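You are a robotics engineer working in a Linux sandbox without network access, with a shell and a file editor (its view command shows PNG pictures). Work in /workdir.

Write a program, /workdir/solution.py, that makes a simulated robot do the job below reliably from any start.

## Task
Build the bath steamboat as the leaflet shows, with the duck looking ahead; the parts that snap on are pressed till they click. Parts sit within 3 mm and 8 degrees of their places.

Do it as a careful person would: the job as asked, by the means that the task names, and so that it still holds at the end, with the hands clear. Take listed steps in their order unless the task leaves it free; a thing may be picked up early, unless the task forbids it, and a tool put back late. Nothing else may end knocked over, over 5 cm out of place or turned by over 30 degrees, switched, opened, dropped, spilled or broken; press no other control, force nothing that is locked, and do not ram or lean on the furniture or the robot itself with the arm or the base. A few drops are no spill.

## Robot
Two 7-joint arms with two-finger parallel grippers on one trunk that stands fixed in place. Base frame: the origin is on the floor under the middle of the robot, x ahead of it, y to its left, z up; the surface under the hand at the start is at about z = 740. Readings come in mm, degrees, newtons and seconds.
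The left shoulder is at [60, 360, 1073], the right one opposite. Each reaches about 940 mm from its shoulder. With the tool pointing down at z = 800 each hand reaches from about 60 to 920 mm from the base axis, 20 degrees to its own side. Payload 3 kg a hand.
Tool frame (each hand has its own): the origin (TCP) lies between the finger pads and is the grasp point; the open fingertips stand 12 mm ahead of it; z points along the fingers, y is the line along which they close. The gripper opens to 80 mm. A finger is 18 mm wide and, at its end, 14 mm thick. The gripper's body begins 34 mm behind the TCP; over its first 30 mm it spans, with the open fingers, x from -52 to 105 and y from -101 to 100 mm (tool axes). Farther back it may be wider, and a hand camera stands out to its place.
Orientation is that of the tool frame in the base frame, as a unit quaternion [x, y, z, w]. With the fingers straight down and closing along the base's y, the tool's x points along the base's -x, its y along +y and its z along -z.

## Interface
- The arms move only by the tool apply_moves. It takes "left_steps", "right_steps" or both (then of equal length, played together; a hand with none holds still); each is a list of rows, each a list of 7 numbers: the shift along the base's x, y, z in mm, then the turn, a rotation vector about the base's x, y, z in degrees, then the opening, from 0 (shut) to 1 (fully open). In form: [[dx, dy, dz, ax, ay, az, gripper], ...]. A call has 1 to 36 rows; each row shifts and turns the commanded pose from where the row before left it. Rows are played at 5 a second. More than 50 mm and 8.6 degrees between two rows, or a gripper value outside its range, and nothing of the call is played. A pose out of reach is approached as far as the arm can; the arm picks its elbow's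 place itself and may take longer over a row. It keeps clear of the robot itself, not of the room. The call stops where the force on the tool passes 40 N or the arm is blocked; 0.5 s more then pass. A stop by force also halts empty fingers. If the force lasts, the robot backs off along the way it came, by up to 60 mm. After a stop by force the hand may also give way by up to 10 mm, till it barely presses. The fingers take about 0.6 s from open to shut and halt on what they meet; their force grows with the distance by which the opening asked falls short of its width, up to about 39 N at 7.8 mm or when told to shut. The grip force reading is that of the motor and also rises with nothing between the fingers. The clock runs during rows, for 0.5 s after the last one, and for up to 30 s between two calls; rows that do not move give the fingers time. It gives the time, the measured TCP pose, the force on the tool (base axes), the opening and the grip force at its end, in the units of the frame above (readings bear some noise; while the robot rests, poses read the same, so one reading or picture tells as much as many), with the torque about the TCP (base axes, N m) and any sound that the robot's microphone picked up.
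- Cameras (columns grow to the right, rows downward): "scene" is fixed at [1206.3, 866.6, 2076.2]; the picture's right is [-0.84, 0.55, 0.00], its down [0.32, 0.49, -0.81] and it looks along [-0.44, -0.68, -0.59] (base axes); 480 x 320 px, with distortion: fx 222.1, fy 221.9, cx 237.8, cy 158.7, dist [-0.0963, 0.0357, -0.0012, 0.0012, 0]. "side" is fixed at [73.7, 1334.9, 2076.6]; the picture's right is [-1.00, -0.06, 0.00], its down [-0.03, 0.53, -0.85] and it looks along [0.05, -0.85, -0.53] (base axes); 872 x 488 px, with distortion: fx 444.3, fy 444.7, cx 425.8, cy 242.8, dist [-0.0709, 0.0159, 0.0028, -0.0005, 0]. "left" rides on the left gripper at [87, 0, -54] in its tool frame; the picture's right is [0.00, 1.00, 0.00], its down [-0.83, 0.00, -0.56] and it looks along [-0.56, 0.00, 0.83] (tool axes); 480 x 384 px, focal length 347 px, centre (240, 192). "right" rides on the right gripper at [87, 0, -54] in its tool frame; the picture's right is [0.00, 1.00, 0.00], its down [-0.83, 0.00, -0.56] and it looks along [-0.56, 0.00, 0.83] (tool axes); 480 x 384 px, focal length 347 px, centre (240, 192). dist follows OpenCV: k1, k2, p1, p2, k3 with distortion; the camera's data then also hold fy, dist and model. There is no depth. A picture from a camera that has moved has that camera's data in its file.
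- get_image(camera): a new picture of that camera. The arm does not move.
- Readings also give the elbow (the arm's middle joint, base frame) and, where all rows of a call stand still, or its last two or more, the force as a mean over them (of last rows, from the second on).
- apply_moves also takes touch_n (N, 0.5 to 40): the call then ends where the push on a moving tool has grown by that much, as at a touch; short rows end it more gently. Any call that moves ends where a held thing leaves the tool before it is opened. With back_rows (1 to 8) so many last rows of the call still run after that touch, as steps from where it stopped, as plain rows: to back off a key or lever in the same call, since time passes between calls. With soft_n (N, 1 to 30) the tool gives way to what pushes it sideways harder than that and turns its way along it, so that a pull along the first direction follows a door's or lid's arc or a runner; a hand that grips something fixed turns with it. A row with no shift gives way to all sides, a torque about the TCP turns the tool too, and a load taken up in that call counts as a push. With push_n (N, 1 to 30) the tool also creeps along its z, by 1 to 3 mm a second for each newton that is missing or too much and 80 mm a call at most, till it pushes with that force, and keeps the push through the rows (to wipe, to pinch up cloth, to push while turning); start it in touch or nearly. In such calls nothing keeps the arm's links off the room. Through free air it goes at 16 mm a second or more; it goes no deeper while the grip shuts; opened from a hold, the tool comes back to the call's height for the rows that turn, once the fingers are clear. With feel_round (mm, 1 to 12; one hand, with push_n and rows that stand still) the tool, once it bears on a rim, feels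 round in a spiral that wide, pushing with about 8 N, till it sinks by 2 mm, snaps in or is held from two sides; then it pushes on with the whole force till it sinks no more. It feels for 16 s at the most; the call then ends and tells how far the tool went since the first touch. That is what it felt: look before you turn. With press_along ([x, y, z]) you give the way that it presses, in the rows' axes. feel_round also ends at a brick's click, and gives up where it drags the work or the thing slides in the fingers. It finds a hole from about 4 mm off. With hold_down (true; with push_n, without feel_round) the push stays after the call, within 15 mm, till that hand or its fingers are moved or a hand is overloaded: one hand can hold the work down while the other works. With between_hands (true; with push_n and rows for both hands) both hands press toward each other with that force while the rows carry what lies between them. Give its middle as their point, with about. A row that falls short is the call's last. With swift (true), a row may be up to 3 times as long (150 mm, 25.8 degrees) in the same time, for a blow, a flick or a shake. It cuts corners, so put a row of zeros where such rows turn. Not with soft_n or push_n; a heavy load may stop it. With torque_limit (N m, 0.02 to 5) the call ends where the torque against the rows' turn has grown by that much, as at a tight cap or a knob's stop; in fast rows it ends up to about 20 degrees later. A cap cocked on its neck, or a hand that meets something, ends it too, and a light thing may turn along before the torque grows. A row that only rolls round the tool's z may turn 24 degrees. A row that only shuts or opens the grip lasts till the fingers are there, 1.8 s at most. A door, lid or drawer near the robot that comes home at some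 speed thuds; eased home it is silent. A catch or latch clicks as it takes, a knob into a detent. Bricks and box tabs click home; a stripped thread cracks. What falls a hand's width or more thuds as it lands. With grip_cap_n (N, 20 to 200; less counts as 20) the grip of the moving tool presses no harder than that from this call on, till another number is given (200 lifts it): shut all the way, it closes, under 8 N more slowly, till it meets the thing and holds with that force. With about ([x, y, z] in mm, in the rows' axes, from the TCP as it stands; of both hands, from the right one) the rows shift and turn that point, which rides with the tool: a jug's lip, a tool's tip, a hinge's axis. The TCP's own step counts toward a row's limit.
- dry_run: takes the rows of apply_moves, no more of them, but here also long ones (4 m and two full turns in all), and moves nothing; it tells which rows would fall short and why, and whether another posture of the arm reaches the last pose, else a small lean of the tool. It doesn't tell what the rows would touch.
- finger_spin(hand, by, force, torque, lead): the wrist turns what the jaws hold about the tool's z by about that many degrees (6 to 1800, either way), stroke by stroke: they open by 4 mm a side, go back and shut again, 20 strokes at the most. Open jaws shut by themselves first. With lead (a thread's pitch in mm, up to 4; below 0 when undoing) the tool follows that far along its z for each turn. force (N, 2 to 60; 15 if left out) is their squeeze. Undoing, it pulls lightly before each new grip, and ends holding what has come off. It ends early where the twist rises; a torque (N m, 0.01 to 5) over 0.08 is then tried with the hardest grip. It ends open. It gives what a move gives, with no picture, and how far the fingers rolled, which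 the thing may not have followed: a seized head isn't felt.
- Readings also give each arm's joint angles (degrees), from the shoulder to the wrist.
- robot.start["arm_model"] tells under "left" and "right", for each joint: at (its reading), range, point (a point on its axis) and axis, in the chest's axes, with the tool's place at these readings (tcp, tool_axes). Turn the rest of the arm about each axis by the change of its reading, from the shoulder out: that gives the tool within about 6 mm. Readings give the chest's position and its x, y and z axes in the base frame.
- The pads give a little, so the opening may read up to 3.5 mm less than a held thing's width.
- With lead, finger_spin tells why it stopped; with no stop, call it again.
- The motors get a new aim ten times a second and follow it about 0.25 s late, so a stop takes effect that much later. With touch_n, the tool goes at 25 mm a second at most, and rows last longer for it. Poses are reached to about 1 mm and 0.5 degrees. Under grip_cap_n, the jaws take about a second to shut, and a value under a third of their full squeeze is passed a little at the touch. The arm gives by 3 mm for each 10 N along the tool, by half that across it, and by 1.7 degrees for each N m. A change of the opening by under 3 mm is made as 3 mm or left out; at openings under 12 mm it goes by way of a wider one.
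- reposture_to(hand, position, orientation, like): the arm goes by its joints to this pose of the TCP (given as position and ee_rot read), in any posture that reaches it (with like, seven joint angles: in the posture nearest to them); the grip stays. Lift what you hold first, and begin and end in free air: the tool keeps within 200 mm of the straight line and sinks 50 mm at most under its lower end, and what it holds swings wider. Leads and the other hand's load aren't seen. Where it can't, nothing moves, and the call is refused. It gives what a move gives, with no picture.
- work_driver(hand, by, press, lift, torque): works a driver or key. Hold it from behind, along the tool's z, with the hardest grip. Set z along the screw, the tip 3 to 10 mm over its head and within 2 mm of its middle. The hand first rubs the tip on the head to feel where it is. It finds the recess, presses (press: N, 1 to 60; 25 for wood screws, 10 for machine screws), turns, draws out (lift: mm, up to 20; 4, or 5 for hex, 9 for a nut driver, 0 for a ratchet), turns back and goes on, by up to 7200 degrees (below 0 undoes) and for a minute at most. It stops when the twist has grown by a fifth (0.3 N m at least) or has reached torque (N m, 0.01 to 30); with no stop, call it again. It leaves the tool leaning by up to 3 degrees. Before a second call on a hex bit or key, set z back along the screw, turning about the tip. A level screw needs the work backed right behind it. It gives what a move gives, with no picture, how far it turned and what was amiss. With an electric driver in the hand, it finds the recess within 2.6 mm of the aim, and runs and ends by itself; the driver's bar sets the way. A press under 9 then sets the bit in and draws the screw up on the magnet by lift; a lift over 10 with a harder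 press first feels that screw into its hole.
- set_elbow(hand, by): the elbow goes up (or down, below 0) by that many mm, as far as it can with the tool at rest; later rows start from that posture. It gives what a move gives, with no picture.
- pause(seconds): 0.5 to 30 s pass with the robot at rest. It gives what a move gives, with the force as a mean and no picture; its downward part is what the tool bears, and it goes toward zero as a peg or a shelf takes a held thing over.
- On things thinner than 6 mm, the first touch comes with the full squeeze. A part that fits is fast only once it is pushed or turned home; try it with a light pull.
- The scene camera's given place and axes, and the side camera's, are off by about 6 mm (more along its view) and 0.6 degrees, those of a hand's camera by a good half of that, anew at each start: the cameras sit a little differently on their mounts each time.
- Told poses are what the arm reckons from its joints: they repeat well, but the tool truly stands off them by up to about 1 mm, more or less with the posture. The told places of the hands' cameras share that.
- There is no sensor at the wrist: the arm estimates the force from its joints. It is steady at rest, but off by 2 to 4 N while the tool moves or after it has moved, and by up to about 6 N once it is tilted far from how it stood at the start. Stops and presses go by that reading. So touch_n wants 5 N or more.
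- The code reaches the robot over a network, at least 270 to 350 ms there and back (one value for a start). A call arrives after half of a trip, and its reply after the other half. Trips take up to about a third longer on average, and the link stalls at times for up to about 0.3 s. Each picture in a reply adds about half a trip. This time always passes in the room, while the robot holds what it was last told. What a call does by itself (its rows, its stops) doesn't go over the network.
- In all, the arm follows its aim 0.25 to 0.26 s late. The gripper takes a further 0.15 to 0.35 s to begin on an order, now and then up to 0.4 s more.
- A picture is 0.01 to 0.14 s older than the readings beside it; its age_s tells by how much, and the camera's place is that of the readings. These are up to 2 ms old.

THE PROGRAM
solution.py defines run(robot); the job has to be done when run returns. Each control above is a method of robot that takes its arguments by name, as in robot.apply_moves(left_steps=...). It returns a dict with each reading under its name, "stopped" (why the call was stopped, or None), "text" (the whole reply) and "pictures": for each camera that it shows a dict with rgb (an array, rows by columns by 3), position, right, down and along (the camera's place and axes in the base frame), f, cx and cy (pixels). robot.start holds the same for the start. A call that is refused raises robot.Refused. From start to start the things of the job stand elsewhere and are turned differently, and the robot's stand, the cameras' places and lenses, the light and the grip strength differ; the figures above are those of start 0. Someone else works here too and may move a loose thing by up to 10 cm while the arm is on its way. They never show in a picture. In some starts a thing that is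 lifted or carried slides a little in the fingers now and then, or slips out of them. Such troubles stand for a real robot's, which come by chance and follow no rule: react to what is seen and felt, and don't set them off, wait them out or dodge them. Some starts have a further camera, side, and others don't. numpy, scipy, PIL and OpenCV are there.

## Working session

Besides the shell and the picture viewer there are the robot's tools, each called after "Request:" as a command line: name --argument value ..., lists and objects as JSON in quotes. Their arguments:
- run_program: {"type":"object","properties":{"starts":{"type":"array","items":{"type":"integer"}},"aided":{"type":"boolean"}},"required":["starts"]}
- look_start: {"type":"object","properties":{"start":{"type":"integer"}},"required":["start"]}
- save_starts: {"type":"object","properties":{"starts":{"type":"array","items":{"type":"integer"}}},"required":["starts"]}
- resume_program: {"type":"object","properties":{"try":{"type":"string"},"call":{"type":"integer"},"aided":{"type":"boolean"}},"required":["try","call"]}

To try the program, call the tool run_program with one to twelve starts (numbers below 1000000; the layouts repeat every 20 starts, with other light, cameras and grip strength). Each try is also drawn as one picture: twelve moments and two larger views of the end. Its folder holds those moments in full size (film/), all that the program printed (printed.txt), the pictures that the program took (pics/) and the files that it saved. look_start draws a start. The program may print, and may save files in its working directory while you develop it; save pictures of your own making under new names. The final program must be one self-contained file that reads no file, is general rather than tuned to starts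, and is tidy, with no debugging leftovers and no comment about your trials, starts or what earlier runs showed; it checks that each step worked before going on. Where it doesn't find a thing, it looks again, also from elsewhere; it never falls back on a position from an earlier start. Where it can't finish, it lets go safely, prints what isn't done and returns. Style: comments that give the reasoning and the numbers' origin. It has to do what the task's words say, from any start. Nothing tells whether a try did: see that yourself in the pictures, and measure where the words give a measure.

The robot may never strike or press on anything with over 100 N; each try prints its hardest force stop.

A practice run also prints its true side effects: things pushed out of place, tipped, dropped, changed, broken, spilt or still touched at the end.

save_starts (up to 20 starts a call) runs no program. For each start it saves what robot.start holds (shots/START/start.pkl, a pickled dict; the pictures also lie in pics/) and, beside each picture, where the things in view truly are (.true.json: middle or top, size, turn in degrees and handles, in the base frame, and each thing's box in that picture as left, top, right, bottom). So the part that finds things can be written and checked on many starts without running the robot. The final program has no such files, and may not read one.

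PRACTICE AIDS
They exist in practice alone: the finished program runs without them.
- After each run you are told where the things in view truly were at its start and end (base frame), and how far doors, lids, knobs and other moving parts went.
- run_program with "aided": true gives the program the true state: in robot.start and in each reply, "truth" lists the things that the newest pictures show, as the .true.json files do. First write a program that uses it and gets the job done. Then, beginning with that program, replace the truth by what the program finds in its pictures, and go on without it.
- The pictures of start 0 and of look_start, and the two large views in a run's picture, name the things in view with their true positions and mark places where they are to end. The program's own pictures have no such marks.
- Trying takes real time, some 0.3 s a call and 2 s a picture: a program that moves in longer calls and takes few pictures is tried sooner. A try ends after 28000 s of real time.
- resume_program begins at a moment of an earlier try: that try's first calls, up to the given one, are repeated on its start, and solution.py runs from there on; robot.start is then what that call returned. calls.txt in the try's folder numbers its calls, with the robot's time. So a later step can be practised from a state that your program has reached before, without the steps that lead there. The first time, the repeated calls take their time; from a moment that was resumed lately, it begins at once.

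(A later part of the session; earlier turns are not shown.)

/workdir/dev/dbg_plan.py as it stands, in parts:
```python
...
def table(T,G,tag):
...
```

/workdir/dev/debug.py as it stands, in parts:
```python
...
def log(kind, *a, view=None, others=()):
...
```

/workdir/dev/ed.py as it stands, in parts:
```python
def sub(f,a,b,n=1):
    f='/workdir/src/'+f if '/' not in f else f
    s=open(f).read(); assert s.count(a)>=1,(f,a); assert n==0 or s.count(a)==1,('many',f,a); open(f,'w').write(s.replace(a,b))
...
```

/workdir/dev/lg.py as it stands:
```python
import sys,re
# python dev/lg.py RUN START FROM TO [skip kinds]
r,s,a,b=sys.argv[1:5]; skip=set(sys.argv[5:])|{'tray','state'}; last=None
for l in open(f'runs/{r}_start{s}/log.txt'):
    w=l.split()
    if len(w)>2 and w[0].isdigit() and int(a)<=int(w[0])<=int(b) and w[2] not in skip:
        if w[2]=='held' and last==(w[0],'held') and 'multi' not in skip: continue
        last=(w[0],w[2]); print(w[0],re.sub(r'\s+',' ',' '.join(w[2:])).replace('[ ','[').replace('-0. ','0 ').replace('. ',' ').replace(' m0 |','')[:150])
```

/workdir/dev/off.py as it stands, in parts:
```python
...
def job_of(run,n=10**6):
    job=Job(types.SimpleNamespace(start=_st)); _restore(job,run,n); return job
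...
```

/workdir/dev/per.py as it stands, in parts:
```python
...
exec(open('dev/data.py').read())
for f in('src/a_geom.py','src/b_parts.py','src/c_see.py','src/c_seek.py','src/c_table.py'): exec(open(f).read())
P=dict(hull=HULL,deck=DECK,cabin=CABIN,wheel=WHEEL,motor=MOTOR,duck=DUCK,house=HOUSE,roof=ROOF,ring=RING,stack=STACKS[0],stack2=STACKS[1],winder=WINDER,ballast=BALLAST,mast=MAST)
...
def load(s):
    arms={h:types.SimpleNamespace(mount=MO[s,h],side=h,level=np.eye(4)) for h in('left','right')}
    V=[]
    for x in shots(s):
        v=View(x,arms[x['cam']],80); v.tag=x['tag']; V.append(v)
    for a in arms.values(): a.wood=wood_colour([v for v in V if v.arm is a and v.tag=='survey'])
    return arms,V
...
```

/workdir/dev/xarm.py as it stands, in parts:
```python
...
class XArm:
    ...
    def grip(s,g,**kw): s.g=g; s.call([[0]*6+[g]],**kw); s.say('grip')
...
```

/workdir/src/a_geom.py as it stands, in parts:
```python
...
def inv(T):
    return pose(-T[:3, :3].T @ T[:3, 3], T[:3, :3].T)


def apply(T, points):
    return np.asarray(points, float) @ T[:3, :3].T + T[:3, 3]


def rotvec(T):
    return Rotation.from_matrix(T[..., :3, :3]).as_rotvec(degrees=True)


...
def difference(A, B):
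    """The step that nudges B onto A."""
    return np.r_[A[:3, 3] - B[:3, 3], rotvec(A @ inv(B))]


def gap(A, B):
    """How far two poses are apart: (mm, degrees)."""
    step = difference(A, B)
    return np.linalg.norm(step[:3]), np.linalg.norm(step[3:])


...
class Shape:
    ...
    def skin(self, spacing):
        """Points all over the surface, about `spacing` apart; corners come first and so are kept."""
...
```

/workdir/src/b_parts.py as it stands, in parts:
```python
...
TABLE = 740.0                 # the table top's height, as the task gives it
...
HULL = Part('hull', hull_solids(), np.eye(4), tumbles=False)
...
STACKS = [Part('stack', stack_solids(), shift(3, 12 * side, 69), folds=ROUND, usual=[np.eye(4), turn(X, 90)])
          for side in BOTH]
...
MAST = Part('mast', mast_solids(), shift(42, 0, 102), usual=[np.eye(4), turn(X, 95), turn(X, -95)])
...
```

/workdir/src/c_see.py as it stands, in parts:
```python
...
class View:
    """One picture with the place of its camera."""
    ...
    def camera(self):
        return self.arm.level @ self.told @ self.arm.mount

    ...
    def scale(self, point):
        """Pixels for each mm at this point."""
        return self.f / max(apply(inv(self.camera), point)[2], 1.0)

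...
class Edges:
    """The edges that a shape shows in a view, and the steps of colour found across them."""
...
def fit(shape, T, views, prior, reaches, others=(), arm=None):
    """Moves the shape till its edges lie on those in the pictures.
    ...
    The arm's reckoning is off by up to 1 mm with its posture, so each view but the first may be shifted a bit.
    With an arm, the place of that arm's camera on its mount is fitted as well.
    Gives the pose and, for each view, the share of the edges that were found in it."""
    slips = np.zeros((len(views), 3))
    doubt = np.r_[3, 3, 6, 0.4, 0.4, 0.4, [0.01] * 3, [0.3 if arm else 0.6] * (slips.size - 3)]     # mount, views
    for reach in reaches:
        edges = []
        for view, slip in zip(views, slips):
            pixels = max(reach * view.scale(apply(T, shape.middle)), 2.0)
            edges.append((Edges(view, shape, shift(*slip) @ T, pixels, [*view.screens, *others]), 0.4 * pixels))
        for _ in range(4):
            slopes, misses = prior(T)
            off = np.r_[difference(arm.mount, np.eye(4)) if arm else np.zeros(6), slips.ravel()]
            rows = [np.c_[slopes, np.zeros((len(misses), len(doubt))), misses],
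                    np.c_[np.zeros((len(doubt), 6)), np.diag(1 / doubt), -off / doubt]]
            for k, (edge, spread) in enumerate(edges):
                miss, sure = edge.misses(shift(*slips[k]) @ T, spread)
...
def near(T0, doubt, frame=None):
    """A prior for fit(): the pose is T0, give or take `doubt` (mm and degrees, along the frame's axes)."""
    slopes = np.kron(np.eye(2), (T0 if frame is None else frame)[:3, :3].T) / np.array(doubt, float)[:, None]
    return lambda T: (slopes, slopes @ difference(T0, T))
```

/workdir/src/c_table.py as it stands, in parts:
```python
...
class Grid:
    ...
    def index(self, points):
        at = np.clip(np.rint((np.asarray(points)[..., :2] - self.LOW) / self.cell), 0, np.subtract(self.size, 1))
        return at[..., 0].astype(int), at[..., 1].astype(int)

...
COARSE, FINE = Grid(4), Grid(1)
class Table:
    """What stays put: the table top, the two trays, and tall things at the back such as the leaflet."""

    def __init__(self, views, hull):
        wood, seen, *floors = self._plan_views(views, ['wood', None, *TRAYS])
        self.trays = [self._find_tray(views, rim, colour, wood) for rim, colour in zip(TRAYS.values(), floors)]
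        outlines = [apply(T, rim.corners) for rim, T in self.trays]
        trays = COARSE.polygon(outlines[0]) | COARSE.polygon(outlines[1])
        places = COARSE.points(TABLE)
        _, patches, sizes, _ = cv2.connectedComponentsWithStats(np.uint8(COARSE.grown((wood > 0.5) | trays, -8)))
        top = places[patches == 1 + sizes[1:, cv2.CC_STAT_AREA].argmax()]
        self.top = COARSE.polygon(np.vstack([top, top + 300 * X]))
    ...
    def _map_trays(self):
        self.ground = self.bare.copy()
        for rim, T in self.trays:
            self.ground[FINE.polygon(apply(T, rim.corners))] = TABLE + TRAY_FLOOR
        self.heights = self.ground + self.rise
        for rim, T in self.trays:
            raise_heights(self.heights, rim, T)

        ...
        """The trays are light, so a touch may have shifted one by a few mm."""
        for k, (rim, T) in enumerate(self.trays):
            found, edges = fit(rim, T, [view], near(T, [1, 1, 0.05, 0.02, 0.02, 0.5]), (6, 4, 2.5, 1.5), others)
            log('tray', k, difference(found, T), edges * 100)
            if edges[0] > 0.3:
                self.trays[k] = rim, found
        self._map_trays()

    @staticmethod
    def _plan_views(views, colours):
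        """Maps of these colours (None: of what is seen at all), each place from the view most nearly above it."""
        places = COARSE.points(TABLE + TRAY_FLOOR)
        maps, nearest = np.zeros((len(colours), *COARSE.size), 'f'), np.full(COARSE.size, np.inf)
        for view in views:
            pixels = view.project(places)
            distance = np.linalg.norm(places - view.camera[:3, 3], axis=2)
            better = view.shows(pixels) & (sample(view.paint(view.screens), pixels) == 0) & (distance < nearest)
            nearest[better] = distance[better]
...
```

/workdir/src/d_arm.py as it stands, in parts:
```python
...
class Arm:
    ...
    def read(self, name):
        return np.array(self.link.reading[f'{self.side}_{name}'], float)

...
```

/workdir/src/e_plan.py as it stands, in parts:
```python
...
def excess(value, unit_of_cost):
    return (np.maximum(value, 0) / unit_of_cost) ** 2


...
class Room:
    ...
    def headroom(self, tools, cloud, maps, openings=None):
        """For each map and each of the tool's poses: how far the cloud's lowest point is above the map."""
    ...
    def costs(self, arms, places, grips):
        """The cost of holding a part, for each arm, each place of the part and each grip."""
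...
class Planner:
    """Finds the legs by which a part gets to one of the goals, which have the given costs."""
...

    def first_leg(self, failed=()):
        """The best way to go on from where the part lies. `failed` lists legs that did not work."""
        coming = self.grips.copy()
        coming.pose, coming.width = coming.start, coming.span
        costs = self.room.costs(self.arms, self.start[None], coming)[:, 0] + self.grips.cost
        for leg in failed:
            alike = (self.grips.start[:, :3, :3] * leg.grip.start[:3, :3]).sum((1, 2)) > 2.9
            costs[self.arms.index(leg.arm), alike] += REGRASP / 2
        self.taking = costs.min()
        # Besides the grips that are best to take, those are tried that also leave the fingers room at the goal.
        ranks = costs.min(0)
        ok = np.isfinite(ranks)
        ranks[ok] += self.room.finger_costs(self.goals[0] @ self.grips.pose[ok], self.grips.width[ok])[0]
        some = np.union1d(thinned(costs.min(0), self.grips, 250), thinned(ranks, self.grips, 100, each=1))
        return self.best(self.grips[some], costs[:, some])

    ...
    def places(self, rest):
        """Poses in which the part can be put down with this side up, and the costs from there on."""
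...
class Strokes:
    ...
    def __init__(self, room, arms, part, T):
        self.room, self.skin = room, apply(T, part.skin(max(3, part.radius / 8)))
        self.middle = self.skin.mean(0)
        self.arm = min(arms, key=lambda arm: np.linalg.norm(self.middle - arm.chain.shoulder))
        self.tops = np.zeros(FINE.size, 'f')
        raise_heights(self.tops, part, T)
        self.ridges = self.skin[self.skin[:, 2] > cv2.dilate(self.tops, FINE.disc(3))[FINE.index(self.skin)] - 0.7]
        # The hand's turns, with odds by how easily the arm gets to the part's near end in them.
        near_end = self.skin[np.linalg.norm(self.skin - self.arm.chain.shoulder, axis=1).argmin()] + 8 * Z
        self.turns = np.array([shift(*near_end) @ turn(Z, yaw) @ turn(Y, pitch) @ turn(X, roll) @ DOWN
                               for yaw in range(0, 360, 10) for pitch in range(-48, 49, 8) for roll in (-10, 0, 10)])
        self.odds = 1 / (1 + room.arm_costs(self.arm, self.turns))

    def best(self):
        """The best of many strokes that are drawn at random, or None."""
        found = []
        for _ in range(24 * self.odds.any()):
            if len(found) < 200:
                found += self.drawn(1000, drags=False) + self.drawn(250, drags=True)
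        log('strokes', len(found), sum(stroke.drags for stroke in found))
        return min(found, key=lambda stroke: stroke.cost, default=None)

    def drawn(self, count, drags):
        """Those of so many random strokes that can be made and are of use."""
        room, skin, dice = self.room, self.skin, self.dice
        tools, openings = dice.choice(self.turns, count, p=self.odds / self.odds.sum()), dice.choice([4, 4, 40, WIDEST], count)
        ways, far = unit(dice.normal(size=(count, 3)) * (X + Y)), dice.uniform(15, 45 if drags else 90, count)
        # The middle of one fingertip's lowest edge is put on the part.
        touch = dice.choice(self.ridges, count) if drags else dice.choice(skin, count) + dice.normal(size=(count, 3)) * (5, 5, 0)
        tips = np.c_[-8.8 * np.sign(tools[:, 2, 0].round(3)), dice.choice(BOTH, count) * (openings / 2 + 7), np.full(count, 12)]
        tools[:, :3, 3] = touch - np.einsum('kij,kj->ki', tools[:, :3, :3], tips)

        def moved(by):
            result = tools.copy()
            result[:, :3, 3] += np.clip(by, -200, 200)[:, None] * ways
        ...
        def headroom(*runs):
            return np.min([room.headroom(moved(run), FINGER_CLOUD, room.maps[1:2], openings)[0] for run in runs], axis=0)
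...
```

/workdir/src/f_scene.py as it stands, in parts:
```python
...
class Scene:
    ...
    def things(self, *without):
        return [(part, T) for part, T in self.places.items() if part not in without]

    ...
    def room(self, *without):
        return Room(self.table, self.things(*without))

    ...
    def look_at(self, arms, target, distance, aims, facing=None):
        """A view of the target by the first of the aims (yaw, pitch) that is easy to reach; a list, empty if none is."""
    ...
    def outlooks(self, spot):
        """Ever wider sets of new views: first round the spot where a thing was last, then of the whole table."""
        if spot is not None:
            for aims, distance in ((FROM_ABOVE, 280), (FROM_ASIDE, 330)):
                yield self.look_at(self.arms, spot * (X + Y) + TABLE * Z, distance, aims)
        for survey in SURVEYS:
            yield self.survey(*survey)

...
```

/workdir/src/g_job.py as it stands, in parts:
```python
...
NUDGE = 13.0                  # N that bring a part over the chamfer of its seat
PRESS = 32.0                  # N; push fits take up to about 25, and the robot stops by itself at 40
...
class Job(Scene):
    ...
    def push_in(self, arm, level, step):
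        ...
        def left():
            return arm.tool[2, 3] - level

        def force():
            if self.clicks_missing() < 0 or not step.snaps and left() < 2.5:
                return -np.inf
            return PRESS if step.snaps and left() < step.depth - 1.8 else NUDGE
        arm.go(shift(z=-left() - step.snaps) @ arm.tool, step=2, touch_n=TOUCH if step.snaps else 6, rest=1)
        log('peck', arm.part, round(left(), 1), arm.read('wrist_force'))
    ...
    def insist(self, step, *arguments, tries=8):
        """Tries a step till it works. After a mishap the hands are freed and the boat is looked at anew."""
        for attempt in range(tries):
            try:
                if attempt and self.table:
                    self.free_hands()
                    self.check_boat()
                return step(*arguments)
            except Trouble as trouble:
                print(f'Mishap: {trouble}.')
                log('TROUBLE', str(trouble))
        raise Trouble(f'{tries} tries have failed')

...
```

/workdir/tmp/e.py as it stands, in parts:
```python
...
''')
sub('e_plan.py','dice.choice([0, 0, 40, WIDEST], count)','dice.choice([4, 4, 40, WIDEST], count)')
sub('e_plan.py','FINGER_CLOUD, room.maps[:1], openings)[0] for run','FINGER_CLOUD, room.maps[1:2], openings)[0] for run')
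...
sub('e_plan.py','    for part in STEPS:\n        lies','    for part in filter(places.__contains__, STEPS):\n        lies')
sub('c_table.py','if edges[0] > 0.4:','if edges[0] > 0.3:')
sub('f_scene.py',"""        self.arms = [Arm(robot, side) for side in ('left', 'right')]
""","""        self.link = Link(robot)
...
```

```bash
cd /workdir && python - <<'E'
import glob,re,collections,numpy as np
S=collections.defaultdict(list); odd=[]
for d in sorted(glob.glob('runs/02[2-7]_start*')):
    if not glob.glob(d+'/log.txt'): continue
    snap=False
    for l in open(d+'/log.txt'):
        w=l.replace('[',' ').replace(']',' ').split()
        if len(w)<4: continue
        if w[2]=='peck': pk=(int(w[0]),float(w[4])); snap=False
        if w[2]=='heard' and 'snap' in l: snap=True
        if w[2]=='press':
            n=int(w[0])-pk[0]; S[w[3]].append((pk[1],float(w[4]),n))
            if pk[1]>2.6 or (w[3] in('deck','duck','winder','cabin','stack','wheelhouse','roof') and not snap): odd.append(f'{d[5:]} {w[3]} {pk[1]}>{w[4]} n{n} {"snap" if snap else "-"}')
for k,v in S.items():
    v=np.array(v); ok=v[:,0]<2.6; print(k,len(v),'peck',np.percentile(v[ok,0],[0,50,90,100]).round(1),'end',np.percentile(v[ok,1],[0,50,100]).round(1),'calls',np.percentile(v[ok,2],[0,50,100]))
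print(*odd,sep='\n')
E
```

```text
motor 24 peck [0.1 0.7 1.1 1.9] end [0.1 0.7 1.9] calls [0. 0. 0.]
ballast 23 peck [0.1 1.  1.6 2.2] end [0.1 1.  2.2] calls [0. 0. 0.]
wheel 23 peck [-0.2  0.3  0.6  1.3] end [-0.2  0.3  1.3] calls [0. 0. 0.]
deck 23 peck [1.  1.4 2.1 2.2] end [-0.4 -0.   0.6] calls [5. 6. 7.]
ring 23 peck [0.2 1.  1.4 1.5] end [0.2 1.  1.5] calls [0. 0. 0.]
duck 22 peck [1.3 1.7 2.2 2.4] end [-0.1  0.5  1.2] calls [5. 6. 7.]
winder 22 peck [0.5 1.2 2.  2.1] end [-0.6  0.   1.1] calls [ 5.  6. 10.]
cabin 21 peck [1.9 2.4 2.5 2.5] end [0.5 1.1 1.4] calls [4. 6. 7.]
stack 45 peck [0.  1.8 2.1 2.5] end [-1.3  0.4  1.2] calls [3. 6. 8.]
wheelhouse 24 peck [1.  2.1 2.4 2.5] end [-0.3  1.1  1.5] calls [4. 5. 7.]
roof 22 peck [0.3 1.  1.8 2.2] end [-1.4 -0.7  0.6] calls [3.  6.5 9. ]
mast 32 peck [-0.1  0.8  1.2  1.7] end [-0.1  0.8  1.7] calls [0. 0. 0.]
022_start10 winder 7.1>-0.9 n11 snap
022_start4 wheelhouse 6.8>1.2 n9 snap
022_start4 mast 12.9>1.6 n7 -
022_start5 wheelhouse 7.6>1.7 n5 snap
022_start5 roof 3.9>2.5 n10 -
022_start5 mast 13.3>2.0 n7 -
022_start7 duck 3.9>1.9 n4 snap
022_start7 winder 4.1>2.0 n11 -
022_start7 cabin 10.3>1.0 n11 snap
022_start7 stack 8.5>7.2 n4 -
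022_start7 stack 7.9>6.6 n4 -
024_start0 winder 4.1>2.3 n6 snap
024_start0 cabin 3.0>1.9 n5 snap
024_start0 wheelhouse 7.1>5.1 n5 -
024_start0 wheelhouse 2.7>1.4 n7 snap
024_start1 winder 8.2>5.3 n11 snap
024_start1 cabin 3.4>1.7 n6 snap
024_start1 mast 8.7>8.7 n5 -
024_start1 mast 8.8>8.7 n6 -
024_start1 mast 8.5>8.4 n5 -
024_start1 mast 8.5>8.3 n6 -
024_start1 mast 8.6>8.4 n5 -
024_start1 mast 8.6>8.3 n5 -
024_start1 mast 13.0>1.9 n7 -
024_start12 duck 7.7>-0.4 n10 snap
024_start12 cabin 2.9>1.5 n6 snap
024_start12 roof 3.2>0.2 n10 snap
024_start7 duck 2.8>0.7 n6 snap
025_start13 stack 9.8>0.2 n12 snap
025_start13 mast 11.6>1.3 n6 -
025_start14 ring 10.5>2.2 n6 -
025_start14 duck 7.1>-0.1 n11 snap
025_start14 cabin 2.8>1.2 n6 snap
025_start14 stack 11.4>11.0 n5 -
025_start14 wheelhouse 7.4>5.4 n4 -
025_start14 wheelhouse 2.7>1.2 n7 snap
025_start14 roof 3.1>-0.0 n4 snap
025_start16 deck 2.7>0.9 n6 snap
025_start16 duck 2.7>1.6 n6 snap
025_start16 cabin 3.2>1.7 n7 snap
025_start16 mast 14.3>14.0 n5 -
025_start16 mast 14.2>12.8 n5 -
025_start16 mast 15.7>14.4 n6 -
025_start16 mast 14.1>2.7 n10 -
025_start16 mast 11.8>1.5 n6 -
025_start17 mast 12.6>2.3 n6 -
026_start15 duck 9.6>9.5 n5 -
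026_start15 duck 7.5>-0.6 n9 snap
026_start15 winder 10.2>10.3 n6 -
026_start15 winder 2.1>1.0 n10 -
026_start15 cabin 2.8>1.5 n6 snap
026_start15 wheelhouse 6.5>1.4 n8 snap
026_start15 roof 5.1>4.9 n5 -
026_start15 roof 4.1>1.6 n11 -
026_start19 winder 8.7>1.1 n10 snap
026_start19 wheelhouse 7.6>2.1 n8 snap
026_start2 stack 2.9>1.5 n5 snap
026_start2 wheelhouse 6.8>1.1 n9 snap
026_start3 cabin 2.9>1.5 n6 snap
026_start3 wheelhouse 7.7>1.4 n4 snap
027_start11 motor 10.5>10.5 n5 -
027_start11 cabin 2.9>1.4 n8 snap
027_start18 duck 9.0>1.6 n11 snap
027_start6 ring 8.8>1.2 n5 -
027_start6 duck 4.6>1.6 n8 snap
027_start6 winder 3.1>1.7 n8 snap
027_start6 cabin 3.2>1.8 n5 snap
027_start6 stack 9.0>0.0 n6 snap
027_start6 stack 13.9>13.7 n5 -
027_start8 ring 6.1>6.0 n4 -
027_start8 stack 9.2>-0.0 n7 snap
027_start8 roof 3.9>-0.4 n8 snap
027_start9 ring 11.0>2.4 n7 -
027_start9 cabin 9.5>1.6 n11 snap
027_start9 stack 3.1>2.0 n6 snap
027_start9 wheelhouse 6.6>5.1 n4 -
```

```bash
cd /workdir && cat > dev/t_tray.py <<'E'
import sys; sys.path.insert(0,'dev')
exec(open('dev/off.py').read())
run,lo,hi=sys.argv[1],int(sys.argv[2]),int(sys.argv[3])
job=job_of(run,lo)
calls=[int(l.split()[0]) for l in open(run+'/calls.txt') if 'get_image' in l]
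files=[f for f in sorted(glob.glob(run+'/pics/*.png'),key=lambda f:int(os.path.basename(f).split('_')[0])) if '/000_' not in f]
assert len(calls)==len(files)
for n,f in zip(calls,files):
    if lo<=n<=hi:
        d=json.load(open(f[:-4]+'.json')); d['rgb']=cv2.imread(f)[...,::-1].copy(); v=View(d,job.arms['right' in f],80)
        for k,(rim,T) in enumerate(job.table.trays):
            A,ea=fit(rim,T,[v],near(T,[1,1,.05,.02,.02,.5]),(6,4,2.5,1.5),job.things())
            if not ea[0]: continue
            t0=time.time(); out=[]
            B,eb=fit(rim,T,[v],near(T,[15,15,.05,.02,.02,8]),(40,30,20,12,6,4,2.5,1.5),job.things())
            L=Edges(v,rim,B,2,[*v.screens,*job.things()]).length.sum()
            print(n,k,f'z{v.camera[2,3]-740:.0f}',difference(A,T)[[0,1,5]],round(ea[0]*100),'| wide',difference(B,T)[[0,1,5]],round(eb[0]*100),f'len{L:.0f}')
E
python dev/t_tray.py runs/027_start8 487 530; echo; python dev/t_tray.py runs/027_start9 491 535; echo;  python dev/t_tray.py runs/027_start11 40 200
```

```text
487 0 z226 [ 0.3 -4.2 -0. ] 34 | wide [ 21.9 -10.4  -6.5] 30 len823
489 1 z121 [1.2 1.3 0.2] 54 | wide [1.3 1.3 0.2] 55 len1417
491 1 z123 [1.2 0.9 0.2] 56 | wide [1.2 0.8 0.2] 55 len1514
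500 1 z61 [0.2 0.3 0.4] 14 | wide [-10.6 -33.7  14.6] 57 len841
506 0 z290 [-0.  -3.  -0.1] 63 | wide [-4.6 -3.7  2.6] 55 len547
506 1 z290 [-0.1  0.1  0. ] 4 | wide [-18.8  21.3 -20.3] 9 len745
508 1 z273 [ 0.9 -2.6 -0.3] 16 | wide [ -8.2 -32.4  15.3] 46 len1408
510 1 z115 [-0.1 -3.   1.5] 14 | wide [-18.5   5.6  15.1] 23 len1468
512 1 z112 [ 0.8 -1.8  1.7] 15 | wide [ -8.9 -30.9  15. ] 32 len1480
520 1 z52 [-0.3 -2.2 -0.5] 13 | wide [-7.1  8.6 22.2] 17 len1440
522 1 z92 [ 2.2 -0.1  1.2] 15 | wide [ -8.8 -31.   15.1] 28 len1398
524 0 z45 [-0.3 -4.2 -0.4] 50 | wide [-0.2 -4.3 -0.4] 50 len2388
527 0 z124 [ 2.2 -0.2 -0.6] 61 | wide [  2.9 -62.1   1.1] 40 len1177
527 1 z124 [ 0.1 -0.7  0. ] 34 | wide [-39.8 -15.8  12.6] 41 len361
530 0 z100 [ 2.2 -0.5 -0.6] 57 | wide [  22.8 -105.6   18.4] 31 len1266
530 1 z100 [ 0.2 -1.9 -0. ] 44 | wide [  3.4 -11.9   3.9] 51 len463

491 0 z214 [-1.1 -0.9  0.5] 50 | wide [ -3.5 -10.6   4.9] 38 len515
493 1 z194 [-3.3 -2.3  0.7] 57 | wide [-3.8 -2.1  1.3] 49 len1704
502 1 z275 [-4.1  7.4 -0.5] 30 | wide [-16.   13.    1.1] 63 len1326
504 1 z129 [-3.3  8.   0.8] 17 | wide [-15.3  12.5   1. ] 51 len1358
506 1 z134 [-4.   4.3  0.9] 14 | wide [-15.2  12.9   1. ] 48 len1324
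518 0 z294 [-0.1  0.1  0.3] 63 | wide [-0.2  0.1  0.4] 64 len477
518 1 z294 [ 0.   6.8 -0.5] 28 | wide [-16.6  16.5   1. ] 60 len941
520 1 z275 [-4.2  7.6 -0.4] 30 | wide [-15.7  13.5   1.1] 65 len1362
522 1 z113 [-6.4 12.2  1.4] 27 | wide [-15.1  13.6   0.8] 31 len1728
525 1 z139 [-6.8  2.2  0.5] 18 | wide [-15.5  13.1   1.2] 39 len1275
531 1 z78 [-6.   0.8 -0.7] 7 | wide [-15.3   8.2   1.5] 37 len826
533 1 z118 [-6.2  0.8 -0.4] 17 | wide [-15.5  12.3   1.2] 45 len1321
535 0 z43 [-0.2 -0.1 -0.3] 57 | wide [ -6.  -22.    1.3] 68 len728

51 0 z150 [0.4 0.7 0.1] 47 | wide [0.5 0.7 0. ] 47 len1057
62 0 z128 [-0.3 -3.8 -0.1] 17 | wide [ 49.7  48.4 -10.9] 17 len895
67 0 z292 [-1.1  1.  -0.1] 64 | wide [-1.4  1.1  0. ] 65 len378
67 1 z292 [-1.6  1.6  0. ] 70 | wide [-1.6  1.6 -0. ] 70 len634
70 0 z279 [-2.7  0.3  0. ] 55 | wide [-2.7  0.3  0. ] 55 len2995
72 0 z150 [-0.2  0.8  0.3] 47 | wide [-0.7  0.8  0.5] 46 len1034
80 0 z127 [-0.2 -1.8 -0.3] 16 | wide [35.5 39.5 -8.3] 12 len964
106 0 z138 [-0.1  0.4 -0.1] 56 | wide [-0.2  0.4 -0.1] 56 len1353
112 0 z76 [-0.  -0.2  0.1] 32 | wide [ -8.6 -17.3 -25.8] 27 len296
114 0 z116 [0.9 0.2 0.2] 48 | wide [-83.3   0.1   0.3] 40 len1453
116 0 z117 [1.5 1.8 0.1] 29 | wide [-20.1   2.8 -11.6] 28 len855
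121 0 z134 [1.8 1.5 0.1] 65 | wide [2.  1.6 0.1] 64 len1045
123 0 z136 [0.7 1.9 0.2] 65 | wide [1.6 1.9 0.2] 64 len973
130 0 z74 [0.  0.1 0. ] 51 | wide [ 0.   2.3 -0.6] 66 len9
132 0 z114 [-0.   1.9  0.1] 46 | wide [-0.8  4.3 10.9] 30 len527
134 1 z120 [ 0.2  0.7 -0.5] 73 | wide [ 3.1  1.2 -0.8] 75 len26
142 1 z145 [-0.2  1.1 -0.2] 37 | wide [-8.2  1.2 -8. ] 42 len266
144 0 z173 [ 0.2  0.8 -0. ] 63 | wide [ 0.2  0.8 -0. ] 63 len2266
151 0 z111 [-0.1  0.6  0. ] 59 | wide [-0.   0.6  0. ] 60 len2022
153 0 z151 [ 0.4  0.9 -0. ] 59 | wide [ 0.4  0.9 -0. ] 59 len2307
155 0 z160 [ 0.2 -0.7  0.2] 25 | wide [ 0.2 -0.8  0.1] 24 len1007
160 0 z137 [-0.1 -1.1 -0.1] 10 | wide [-0.1 -1.3 -0.3] 11 len1144
168 0 z173 [ 0.7 -0.5  0. ] 47 | wide [ 0.9 -0.6 -0. ] 47 len708
170 0 z146 [-2.   0.8 -0.1] 51 | wide [-2.1  0.8 -0.1] 51 len1663
172 0 z147 [0.8 0.5 0.1] 60 | wide [0.9 0.5 0.1] 61 len1982
178 0 z85 [ 1.3  0.3 -0. ] 55 | wide [ 1.5 -2.2  0. ] 45 len1707
183 0 z292 [-1.1  0.7 -0.1] 65 | wide [-1.4  0.8  0.1] 68 len379
183 1 z292 [-1.3  1.4  0. ] 70 | wide [-1.4  1.4  0. ] 70 len639
186 0 z278 [-0.2  0.3  0. ] 59 | wide [-0.2  0.3  0. ] 59 len1713
188 0 z147 [0.6 0.6 0.1] 60 | wide [0.6 0.6 0.1] 60 len1973
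194 0 z86 [ 1.1  0.5 -0. ] 55 | wide [ 1.4 -2.   0.1] 48 len1695
196 0 z125 [0.9 0.5 0.1] 53 | wide [0.9 0.5 0.1] 52 len2131
198 1 z152 [-0.4  1.   0.3] 10 | wide [  3.5 -19.1   7.9] 17 len638
200 1 z130 [-0.3  2.4 -1. ] 16 | wide [-21.    2.5  -9.5] 31 len239Traceback (most recent call last):
  File "/workdir/dev/t_tray.py", line 15, in <module>
    B,eb=fit(rim,T,[v],near(T,[15,15,.05,.02,.02,8]),(40,30,20,12,6,4,2.5,1.5),job.things())
         ~~~^^^^^^^^^^^^^^^^^^^^^^^^^^^^^^^^^^^^^^^^^^^^^^^^^^^^^^^^^^^^^^^^^^^^^^^^^^^^^^^^
  File "<string>", line 198, in fit
  File "<string>", line 139, in __init__
  File "<string>", line 146, in _find_steps
  File "<string>", line 109, in sample
cv2.error: OpenCV(4.12.0) /io/opencv/modules/imgproc/src/imgwarp.cpp:1713: error: (-215:Assertion failed) dst.cols < SHRT_MAX && dst.rows < SHRT_MAX && src.cols < SHRT_MAX && src.rows < SHRT_MAX in function 'remap'
```

```bash
cd /workdir && python - <<'E'
import sys; sys.path.insert(0,'dev')
from ed import *
sub('c_see.py', "pixels = max(reach * view.scale(apply(T, shape.middle)), 2.0)", "pixels = np.clip(reach * view.scale(apply(T, shape.middle)), 2.0, 70.0)")
sub('c_table.py', '''    """What stays put: the table top, the two trays, and tall things at the back such as the leaflet."""
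''', '''    """What stays put: the table top, the two trays, and tall things at the back such as the leaflet."""
    strayed = 0.0                 # how far the trays have been shoved in all
''')
sub('c_table.py', '''    @staticmethod
    def _plan_views(''', '''    def recover_tray(self, view, others, spot):
        """A part that is pushed or dragged at this spot may have taken a tray along by some cm."""
        for k, (rim, T) in enumerate(self.trays):
            if (abs(apply(inv(T), spot)) < rim.corners.max(0) + 40)[:2].all():
                stays = fit(rim, T, [view], near(T, [1, 1, 0.05, 0.02, 0.02, 0.5]), (6, 4, 2.5, 1.5), others)[1][0]
                found, edges = fit(rim, T, [view], near(T, [15, 15, 0.05, 0.02, 0.02, 8]), (40, 30, 20, 12, 6, 4, 2.5, 1.5), others)
                if edges[0] > max(stays + 0.18, 0.42):
                    log('SHOVED', k, difference(found, T), stays * 100, edges * 100)
                    self.trays[k], self.strayed = (rim, found), self.strayed + gap(found, T)[0]
                    self._map_trays()

    @staticmethod
    def _plan_views(''')
sub('f_scene.py', '''                yield self.look_at(self.arms, spot * (X + Y) + TABLE * Z, distance, aims)
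''', '''                for view in self.look_at(self.arms, spot * (X + Y) + TABLE * Z, distance, aims):
                    self.table.recover_tray(view, self.things(), spot)
                    yield [view]
''')
sub('e_plan.py', '''        self.ridges = self.skin[''', '''        # A part that is dragged on a tray may take the tray along, which must not stray by 50 mm.
        self.longest_drag = 30 - room.table.strayed if (room.table.ground[FINE.index(self.skin)] > TABLE).any() else 45
        self.ridges = self.skin[''')
sub('e_plan.py', "found += self.drawn(1000, drags=False) + self.drawn(250, drags=True)", "found += self.drawn(1000, drags=False) + (self.drawn(250, drags=True) if self.longest_drag > 15 else [])")
sub('e_plan.py', "dice.uniform(15, 45 if drags else 90, count)", "dice.uniform(15, self.longest_drag if drags else 90, count)")
sub('e_plan.py', '''    def first_leg(self, failed=()):''', '''    def turning_costs(self):
        """For each grip: the cost if the closing fingers turn the part against a rim or a neighbour, which it then shoves."""
        turns, which = np.unique((self.grips.start @ np.linalg.inv(self.grips.pose)).round(3) + 0.0, axis=0, return_inverse=True)
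        above = self.room.headroom(self.start @ np.array([np.eye(4), *turns]), self.part.skin(3), [self.room.heights])[0]
        swing = self.part.radius * np.radians(np.linalg.norm(rotvec(turns), axis=1))
        return (excess(swing, 5) * (above[1:] < max(min(above[0], 0), -2) - 1.5))[which.ravel()]

    def first_leg(self, failed=()):''')
sub('e_plan.py', "costs = self.room.costs(self.arms, self.start[None], coming)[:, 0] + self.grips.cost\n", "costs = self.room.costs(self.arms, self.start[None], coming)[:, 0] + self.grips.cost + self.turning_costs()\n")
sub('g_job.py', '''            return PRESS if step.snaps and left() < step.depth - 1.8 else NUDGE
''', '''            # A jam that gives way under the full force would slam the part home from afar.
            return np.interp(left(), [2.5, 5], [PRESS, NUDGE]) if step.snaps else NUDGE
''')
sub('g_job.py', '''            except Trouble as trouble:
                print(f'Mishap''', '''            except (Trouble, ValueError, LookupError, cv2.error) as trouble:      # a freak picture may upset the sums
                print(f'Mishap''')
sub('g_job.py', "log('TROUBLE', str(trouble))", "log('TROUBLE', str(trouble) if isinstance(trouble, Trouble) else print(traceback.format_exc()[-700:]))")
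E
./build.sh dev; cat > dev/t_turn.py <<'E'
import sys; sys.path.insert(0,'dev')
exec(open('dev/off.py').read())
for run,n,part in [('027_start8',490,MAST),('024_start12',520,MAST),('026_start19',541,MAST),('025_start17',328,STACKS[0]),('025_start13',466,MAST),('026_start15',470,STACKS[1]),('027_start11',382,STACKS[0])]:
    job=job_of('runs/'+run,n); rec=pickle.load(open(f'runs/{run}/crops.pkl','rb'))[1]
    r=[r for r in rec if r['kind']=='follow' and r['name']==part.name and r['n']>=n-1][0]; job.places[part]=r['T']
    t0=time.time(); P=Planner(job.room(part),job.arms,part,r['T'],job.places[HULL]@part.seat@part.twins); t1=time.time(); c=P.turning_costs(); t2=time.time()
    leg=P.first_leg(); print(run,part.name,len(c),np.unique(c.round(1)),f'{t2-t1:.1f}s taking {P.taking:.1f}',leg.kind,round(leg.cost,1),leg.arm and (leg.grip.width,round(gap(leg.grip.start,leg.grip.pose)[1])))
E
python dev/t_turn.py
```

```text
2388 solution.py
027_start8 mast 48610 [ 0.   0.6  2.8 10.5 26.7] 0.3s taking 4.9 table 12.8 (np.float64(69.5), 0)
024_start12 mast 48906 [0.] 0.2s taking 5.0 hand 11.6 (np.float64(6.0), 40)
026_start19 mast 48836 [ 0.   0.6  2.8 10.4 26.8] 0.2s taking 4.4 hand 9.3 (np.float64(12.8), 0)
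025_start17 stack 70250 [0.] 0.4s taking 5.1 table 12.0 (np.float64(17.6), 40)
025_start13 mast 48554 [ 0.   0.6  2.8 10.4 26.7] 0.2s taking 6.8 table 15.1 (np.float64(69.5), 6)
026_start15 stack 70056 [0.] 0.4s taking 5.8 table 13.5 (np.float64(17.2), 25)
027_start11 stack 70240 [0.] 0.3s taking 2.1 hand 9.6 (np.float64(17.2), 25)
```

```bash
cd /workdir && python dev/lg.py 027 6 620 672 boat tray host | cut -c1-150;  python dev/lg.py 027 6 470 500 boat tray host | cut -c1-150; python dev/lg.py 027 11 78 104 boat tray host | cut -c1-150
```

```text
620 close 6.0 6.0
625 held mast l [-0.2 0.3 -0.4 -0.2 -0.4 -1.7] e [53] err [-3.3 -0.2 -0.4] yaw 5 tilt 48/48
625 plan mast l home c0.0 w6 tilt48 tw0 at [779 -77 800.] real 1583s
627 held mast l [0 -0.1 -0.1 0.1 0 0 ] e [54] err [-1.9 -0.7 0.2] yaw 4 tilt 0/4
627 flag 40.14808 -3
629 held mast l [-0.1 -0.1 -0.2 0.1 0.1 0 ] e [56] err [-1.9 -1.7 0.3] yaw 4 tilt 1/3
629 flag 35.922775 -3
631 peck mast 0.1 [-1.5 1.3 0.3]
631 press mast 0.1 [-1.5 1.3 0.3] True 0
634 seated mast l [2.7 1.8 0.6 -4.3 3 -5.7] e [64] err [0 1.5 0.7] yaw -1 tilt 5/5
636 seated mast l [2.4 1.2 -0.3 -3.9 2.9 -5.7] e [63 62] err [-0.3 1 -0.2] yaw -1 tilt 5/5
636 TROUBLE the mast does not sit right
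639 plan mast l home c0.0 w6 tilt5 tw0 at [623 -57 843.] real 1620s
643 follow mast l [0.2 0 -0.1 0 0 0.4] e [66 63 62] m89 | err [-0.1 1 -0.3] yaw -0 tilt 5/5
649 approach [-0.3 0.2 0.4 0 0.1 0.2]
650 close 6.0 6.0
651 held mast l [-0.8 0.3 -0.1 -0.1 0.2 -0.3] e [51] err [-0.4 0.2 -0.1] yaw -0 tilt 4/4
653 held mast l [0 0 0 0 0 0.] e [57] err [-0.7 0.2 0 ] yaw -0 tilt 4/4
653 plan mast l home c0.0 w6 tilt4 tw0 at [623 -58 883.] real 1649s
655 held mast l [0.1 0 0 -0.1 0 0 ] e [58] err [-0.2 0.4 0 ] yaw -1 tilt 1/1
655 flag 101.76126 1
657 held mast l [0.1 0.2 0 0.2 0 0.1] e [60] err [-0.2 0.1 0.1] yaw 0 tilt 0/0
657 flag 119.79261 0
661 peck mast 1.0 [-2.5 0.9 2.8]
661 press mast 1.0 [-2.5 0.9 2.8] True 0
664 seated mast l [1.3 2.8 1.3 -4.5 2.4 -0.1] e [66] err [0.1 1.5 1 ] yaw -0 tilt 5/4
666 seated mast l [0.8 1.9 -0.1 -3.7 1.8 -0.2] e [64 64] err [-0.4 0.7 -0.3] yaw -0 tilt 4/4
668 seated wheel l [-0.6 0.3 -0.6 2.6 -0.9 0.7] e [66] err [-1.3 0.4 0.5] yaw 0 tilt 90/90
670 seated mast l [-0.4 0 2.6 -2 0.8 -0.1] e [63] err [-2.1 -1.1 3.1] yaw -0 tilt 2/4
672 END real 1686.2875838279724 cpu 235.137243737 MB 501
472 approach [0.5 -0.3 0.1 0 0.3 0.1]
473 close 18.0 17.6
474 held stack r [-0.3 0.1 -0.1 -0.1 0.1 0 ] e [73] err [0.2 0.3 -0.1] yaw 64 tilt 0/0
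476 held stack r [0.1 -0.2 0 0.1 0.1 0 ] e [52] err [0.6 0.3 8.9] yaw 68 tilt 0/1
476 plan stack r home c0.1 w18 tilt0 tw0 at [680 -500 780.] real 1242s
478 held stack r [0.1 -0.1 -0.1 0.1 0.1 0 ] e [49] err [0.2 -0.1 8.5] yaw 68 tilt 0/0
478 SLID [2.6 -0.5 5.5 0.5 -2.4 0 ]
480 held stack r [0.1 0 0 0 0.1 0 ] e [66] err [-3.6 0.4 3.5] yaw 68 tilt 0/2
482 peck stack 13.9 [-1.1 0.8 -1.1]
487 press stack 13.7 [-1.5 2.2 1.5] False 0
489 held stack r [0.2 0 0 0 0.2 0 ] e [65] err [-3.5 0.2 3 ] yaw 68 tilt 0/3
489 TROUBLE the stack has slid too far in the finger
493 held stack r [0 0.1 0 0 0.1 0 ] e [67] err [-0.1 3.7 3.6] yaw 68 tilt 0/3
496 put stack [0.8 -0.1 2.7 -0.4 -0.1 -0.3]
499 follow stack r [0.2 -1.6 -3.6 0.2 0 -3.9] e [72] m90 | err [0 1.2 0 ] yaw 63 tilt 0/0
78 held motor l [-0.5 0.3 0.1 0 0.5 0.2] e [58] err [1.2 0.7 0.9] yaw 0 tilt 0/0
80 held motor l [-0.3 0 0.3 0 0.1 0 ] e [58] err [1.3 1 0.2] yaw 0 tilt 0/0
80 plan motor l home c1.7 w32 tilt0 tw0 at [711 235 785.] real 263s
82 held motor l [0 0 -0.1 0 0 0.1] e [59] err [1.7 0.5 1.3] yaw 0 tilt 0/0
85 held motor l [0.4 -0.3 -0.3 -0.1 0.5 -0.1] e [26] err [0.5 0.2 19.9] yaw -1 tilt 1/0
85 SLID [-8.7 0.1 10.6 0.3 -23.4 0.3]
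90 peck motor 10.5 [-1.1 -0.3 0 ]
95 press motor 10.5 [-0.1 -0.7 1.7] False 0
97 held motor l [0.1 -0.3 0.7 0 0.3 -0.2] e [48] err [0.8 -0.3 5.9] yaw -1 tilt 1/15
97 SLID [6.4 -0.2 7.8 0 18 -0.6]
101 peck motor 1.3 [-0.8 -0.7 1.4]
101 press motor 1.3 [-0.8 -0.7 1.4] True 0
104 seated motor l [0.1 1.7 2.3 -0.4 0 0.4] e [69] err [1.2 1.6 2.7] yaw 0 tilt 0/0
104 plan ballast l table c5.8 w50 tilt0 tw0 at [711 320 744.] real 307s
```

```bash
cd /workdir && ls && wc -l src/*.py && cat build.sh
```

```text
__pycache__
bak
build.sh
dev
pics
runs
shots
solution.py
src
start0
tmp
   209 src/a_geom.py
   220 src/b_parts.py
   225 src/c_see.py
   132 src/c_seek.py
   150 src/c_table.py
   207 src/d_arm.py
   475 src/e_plan.py
   294 src/f_scene.py
   406 src/g_job.py
  2318 total
#!/bin/sh
# build.sh dev [extra files] | build.sh final
if [ "$1" = final ]; then cat src/*.py | grep -v '^ *log(' > solution.py
else shift; cat src/*.py "$@" dev/debug.py > solution.py; fi
python -m py_compile solution.py && wc -l solution.py
```

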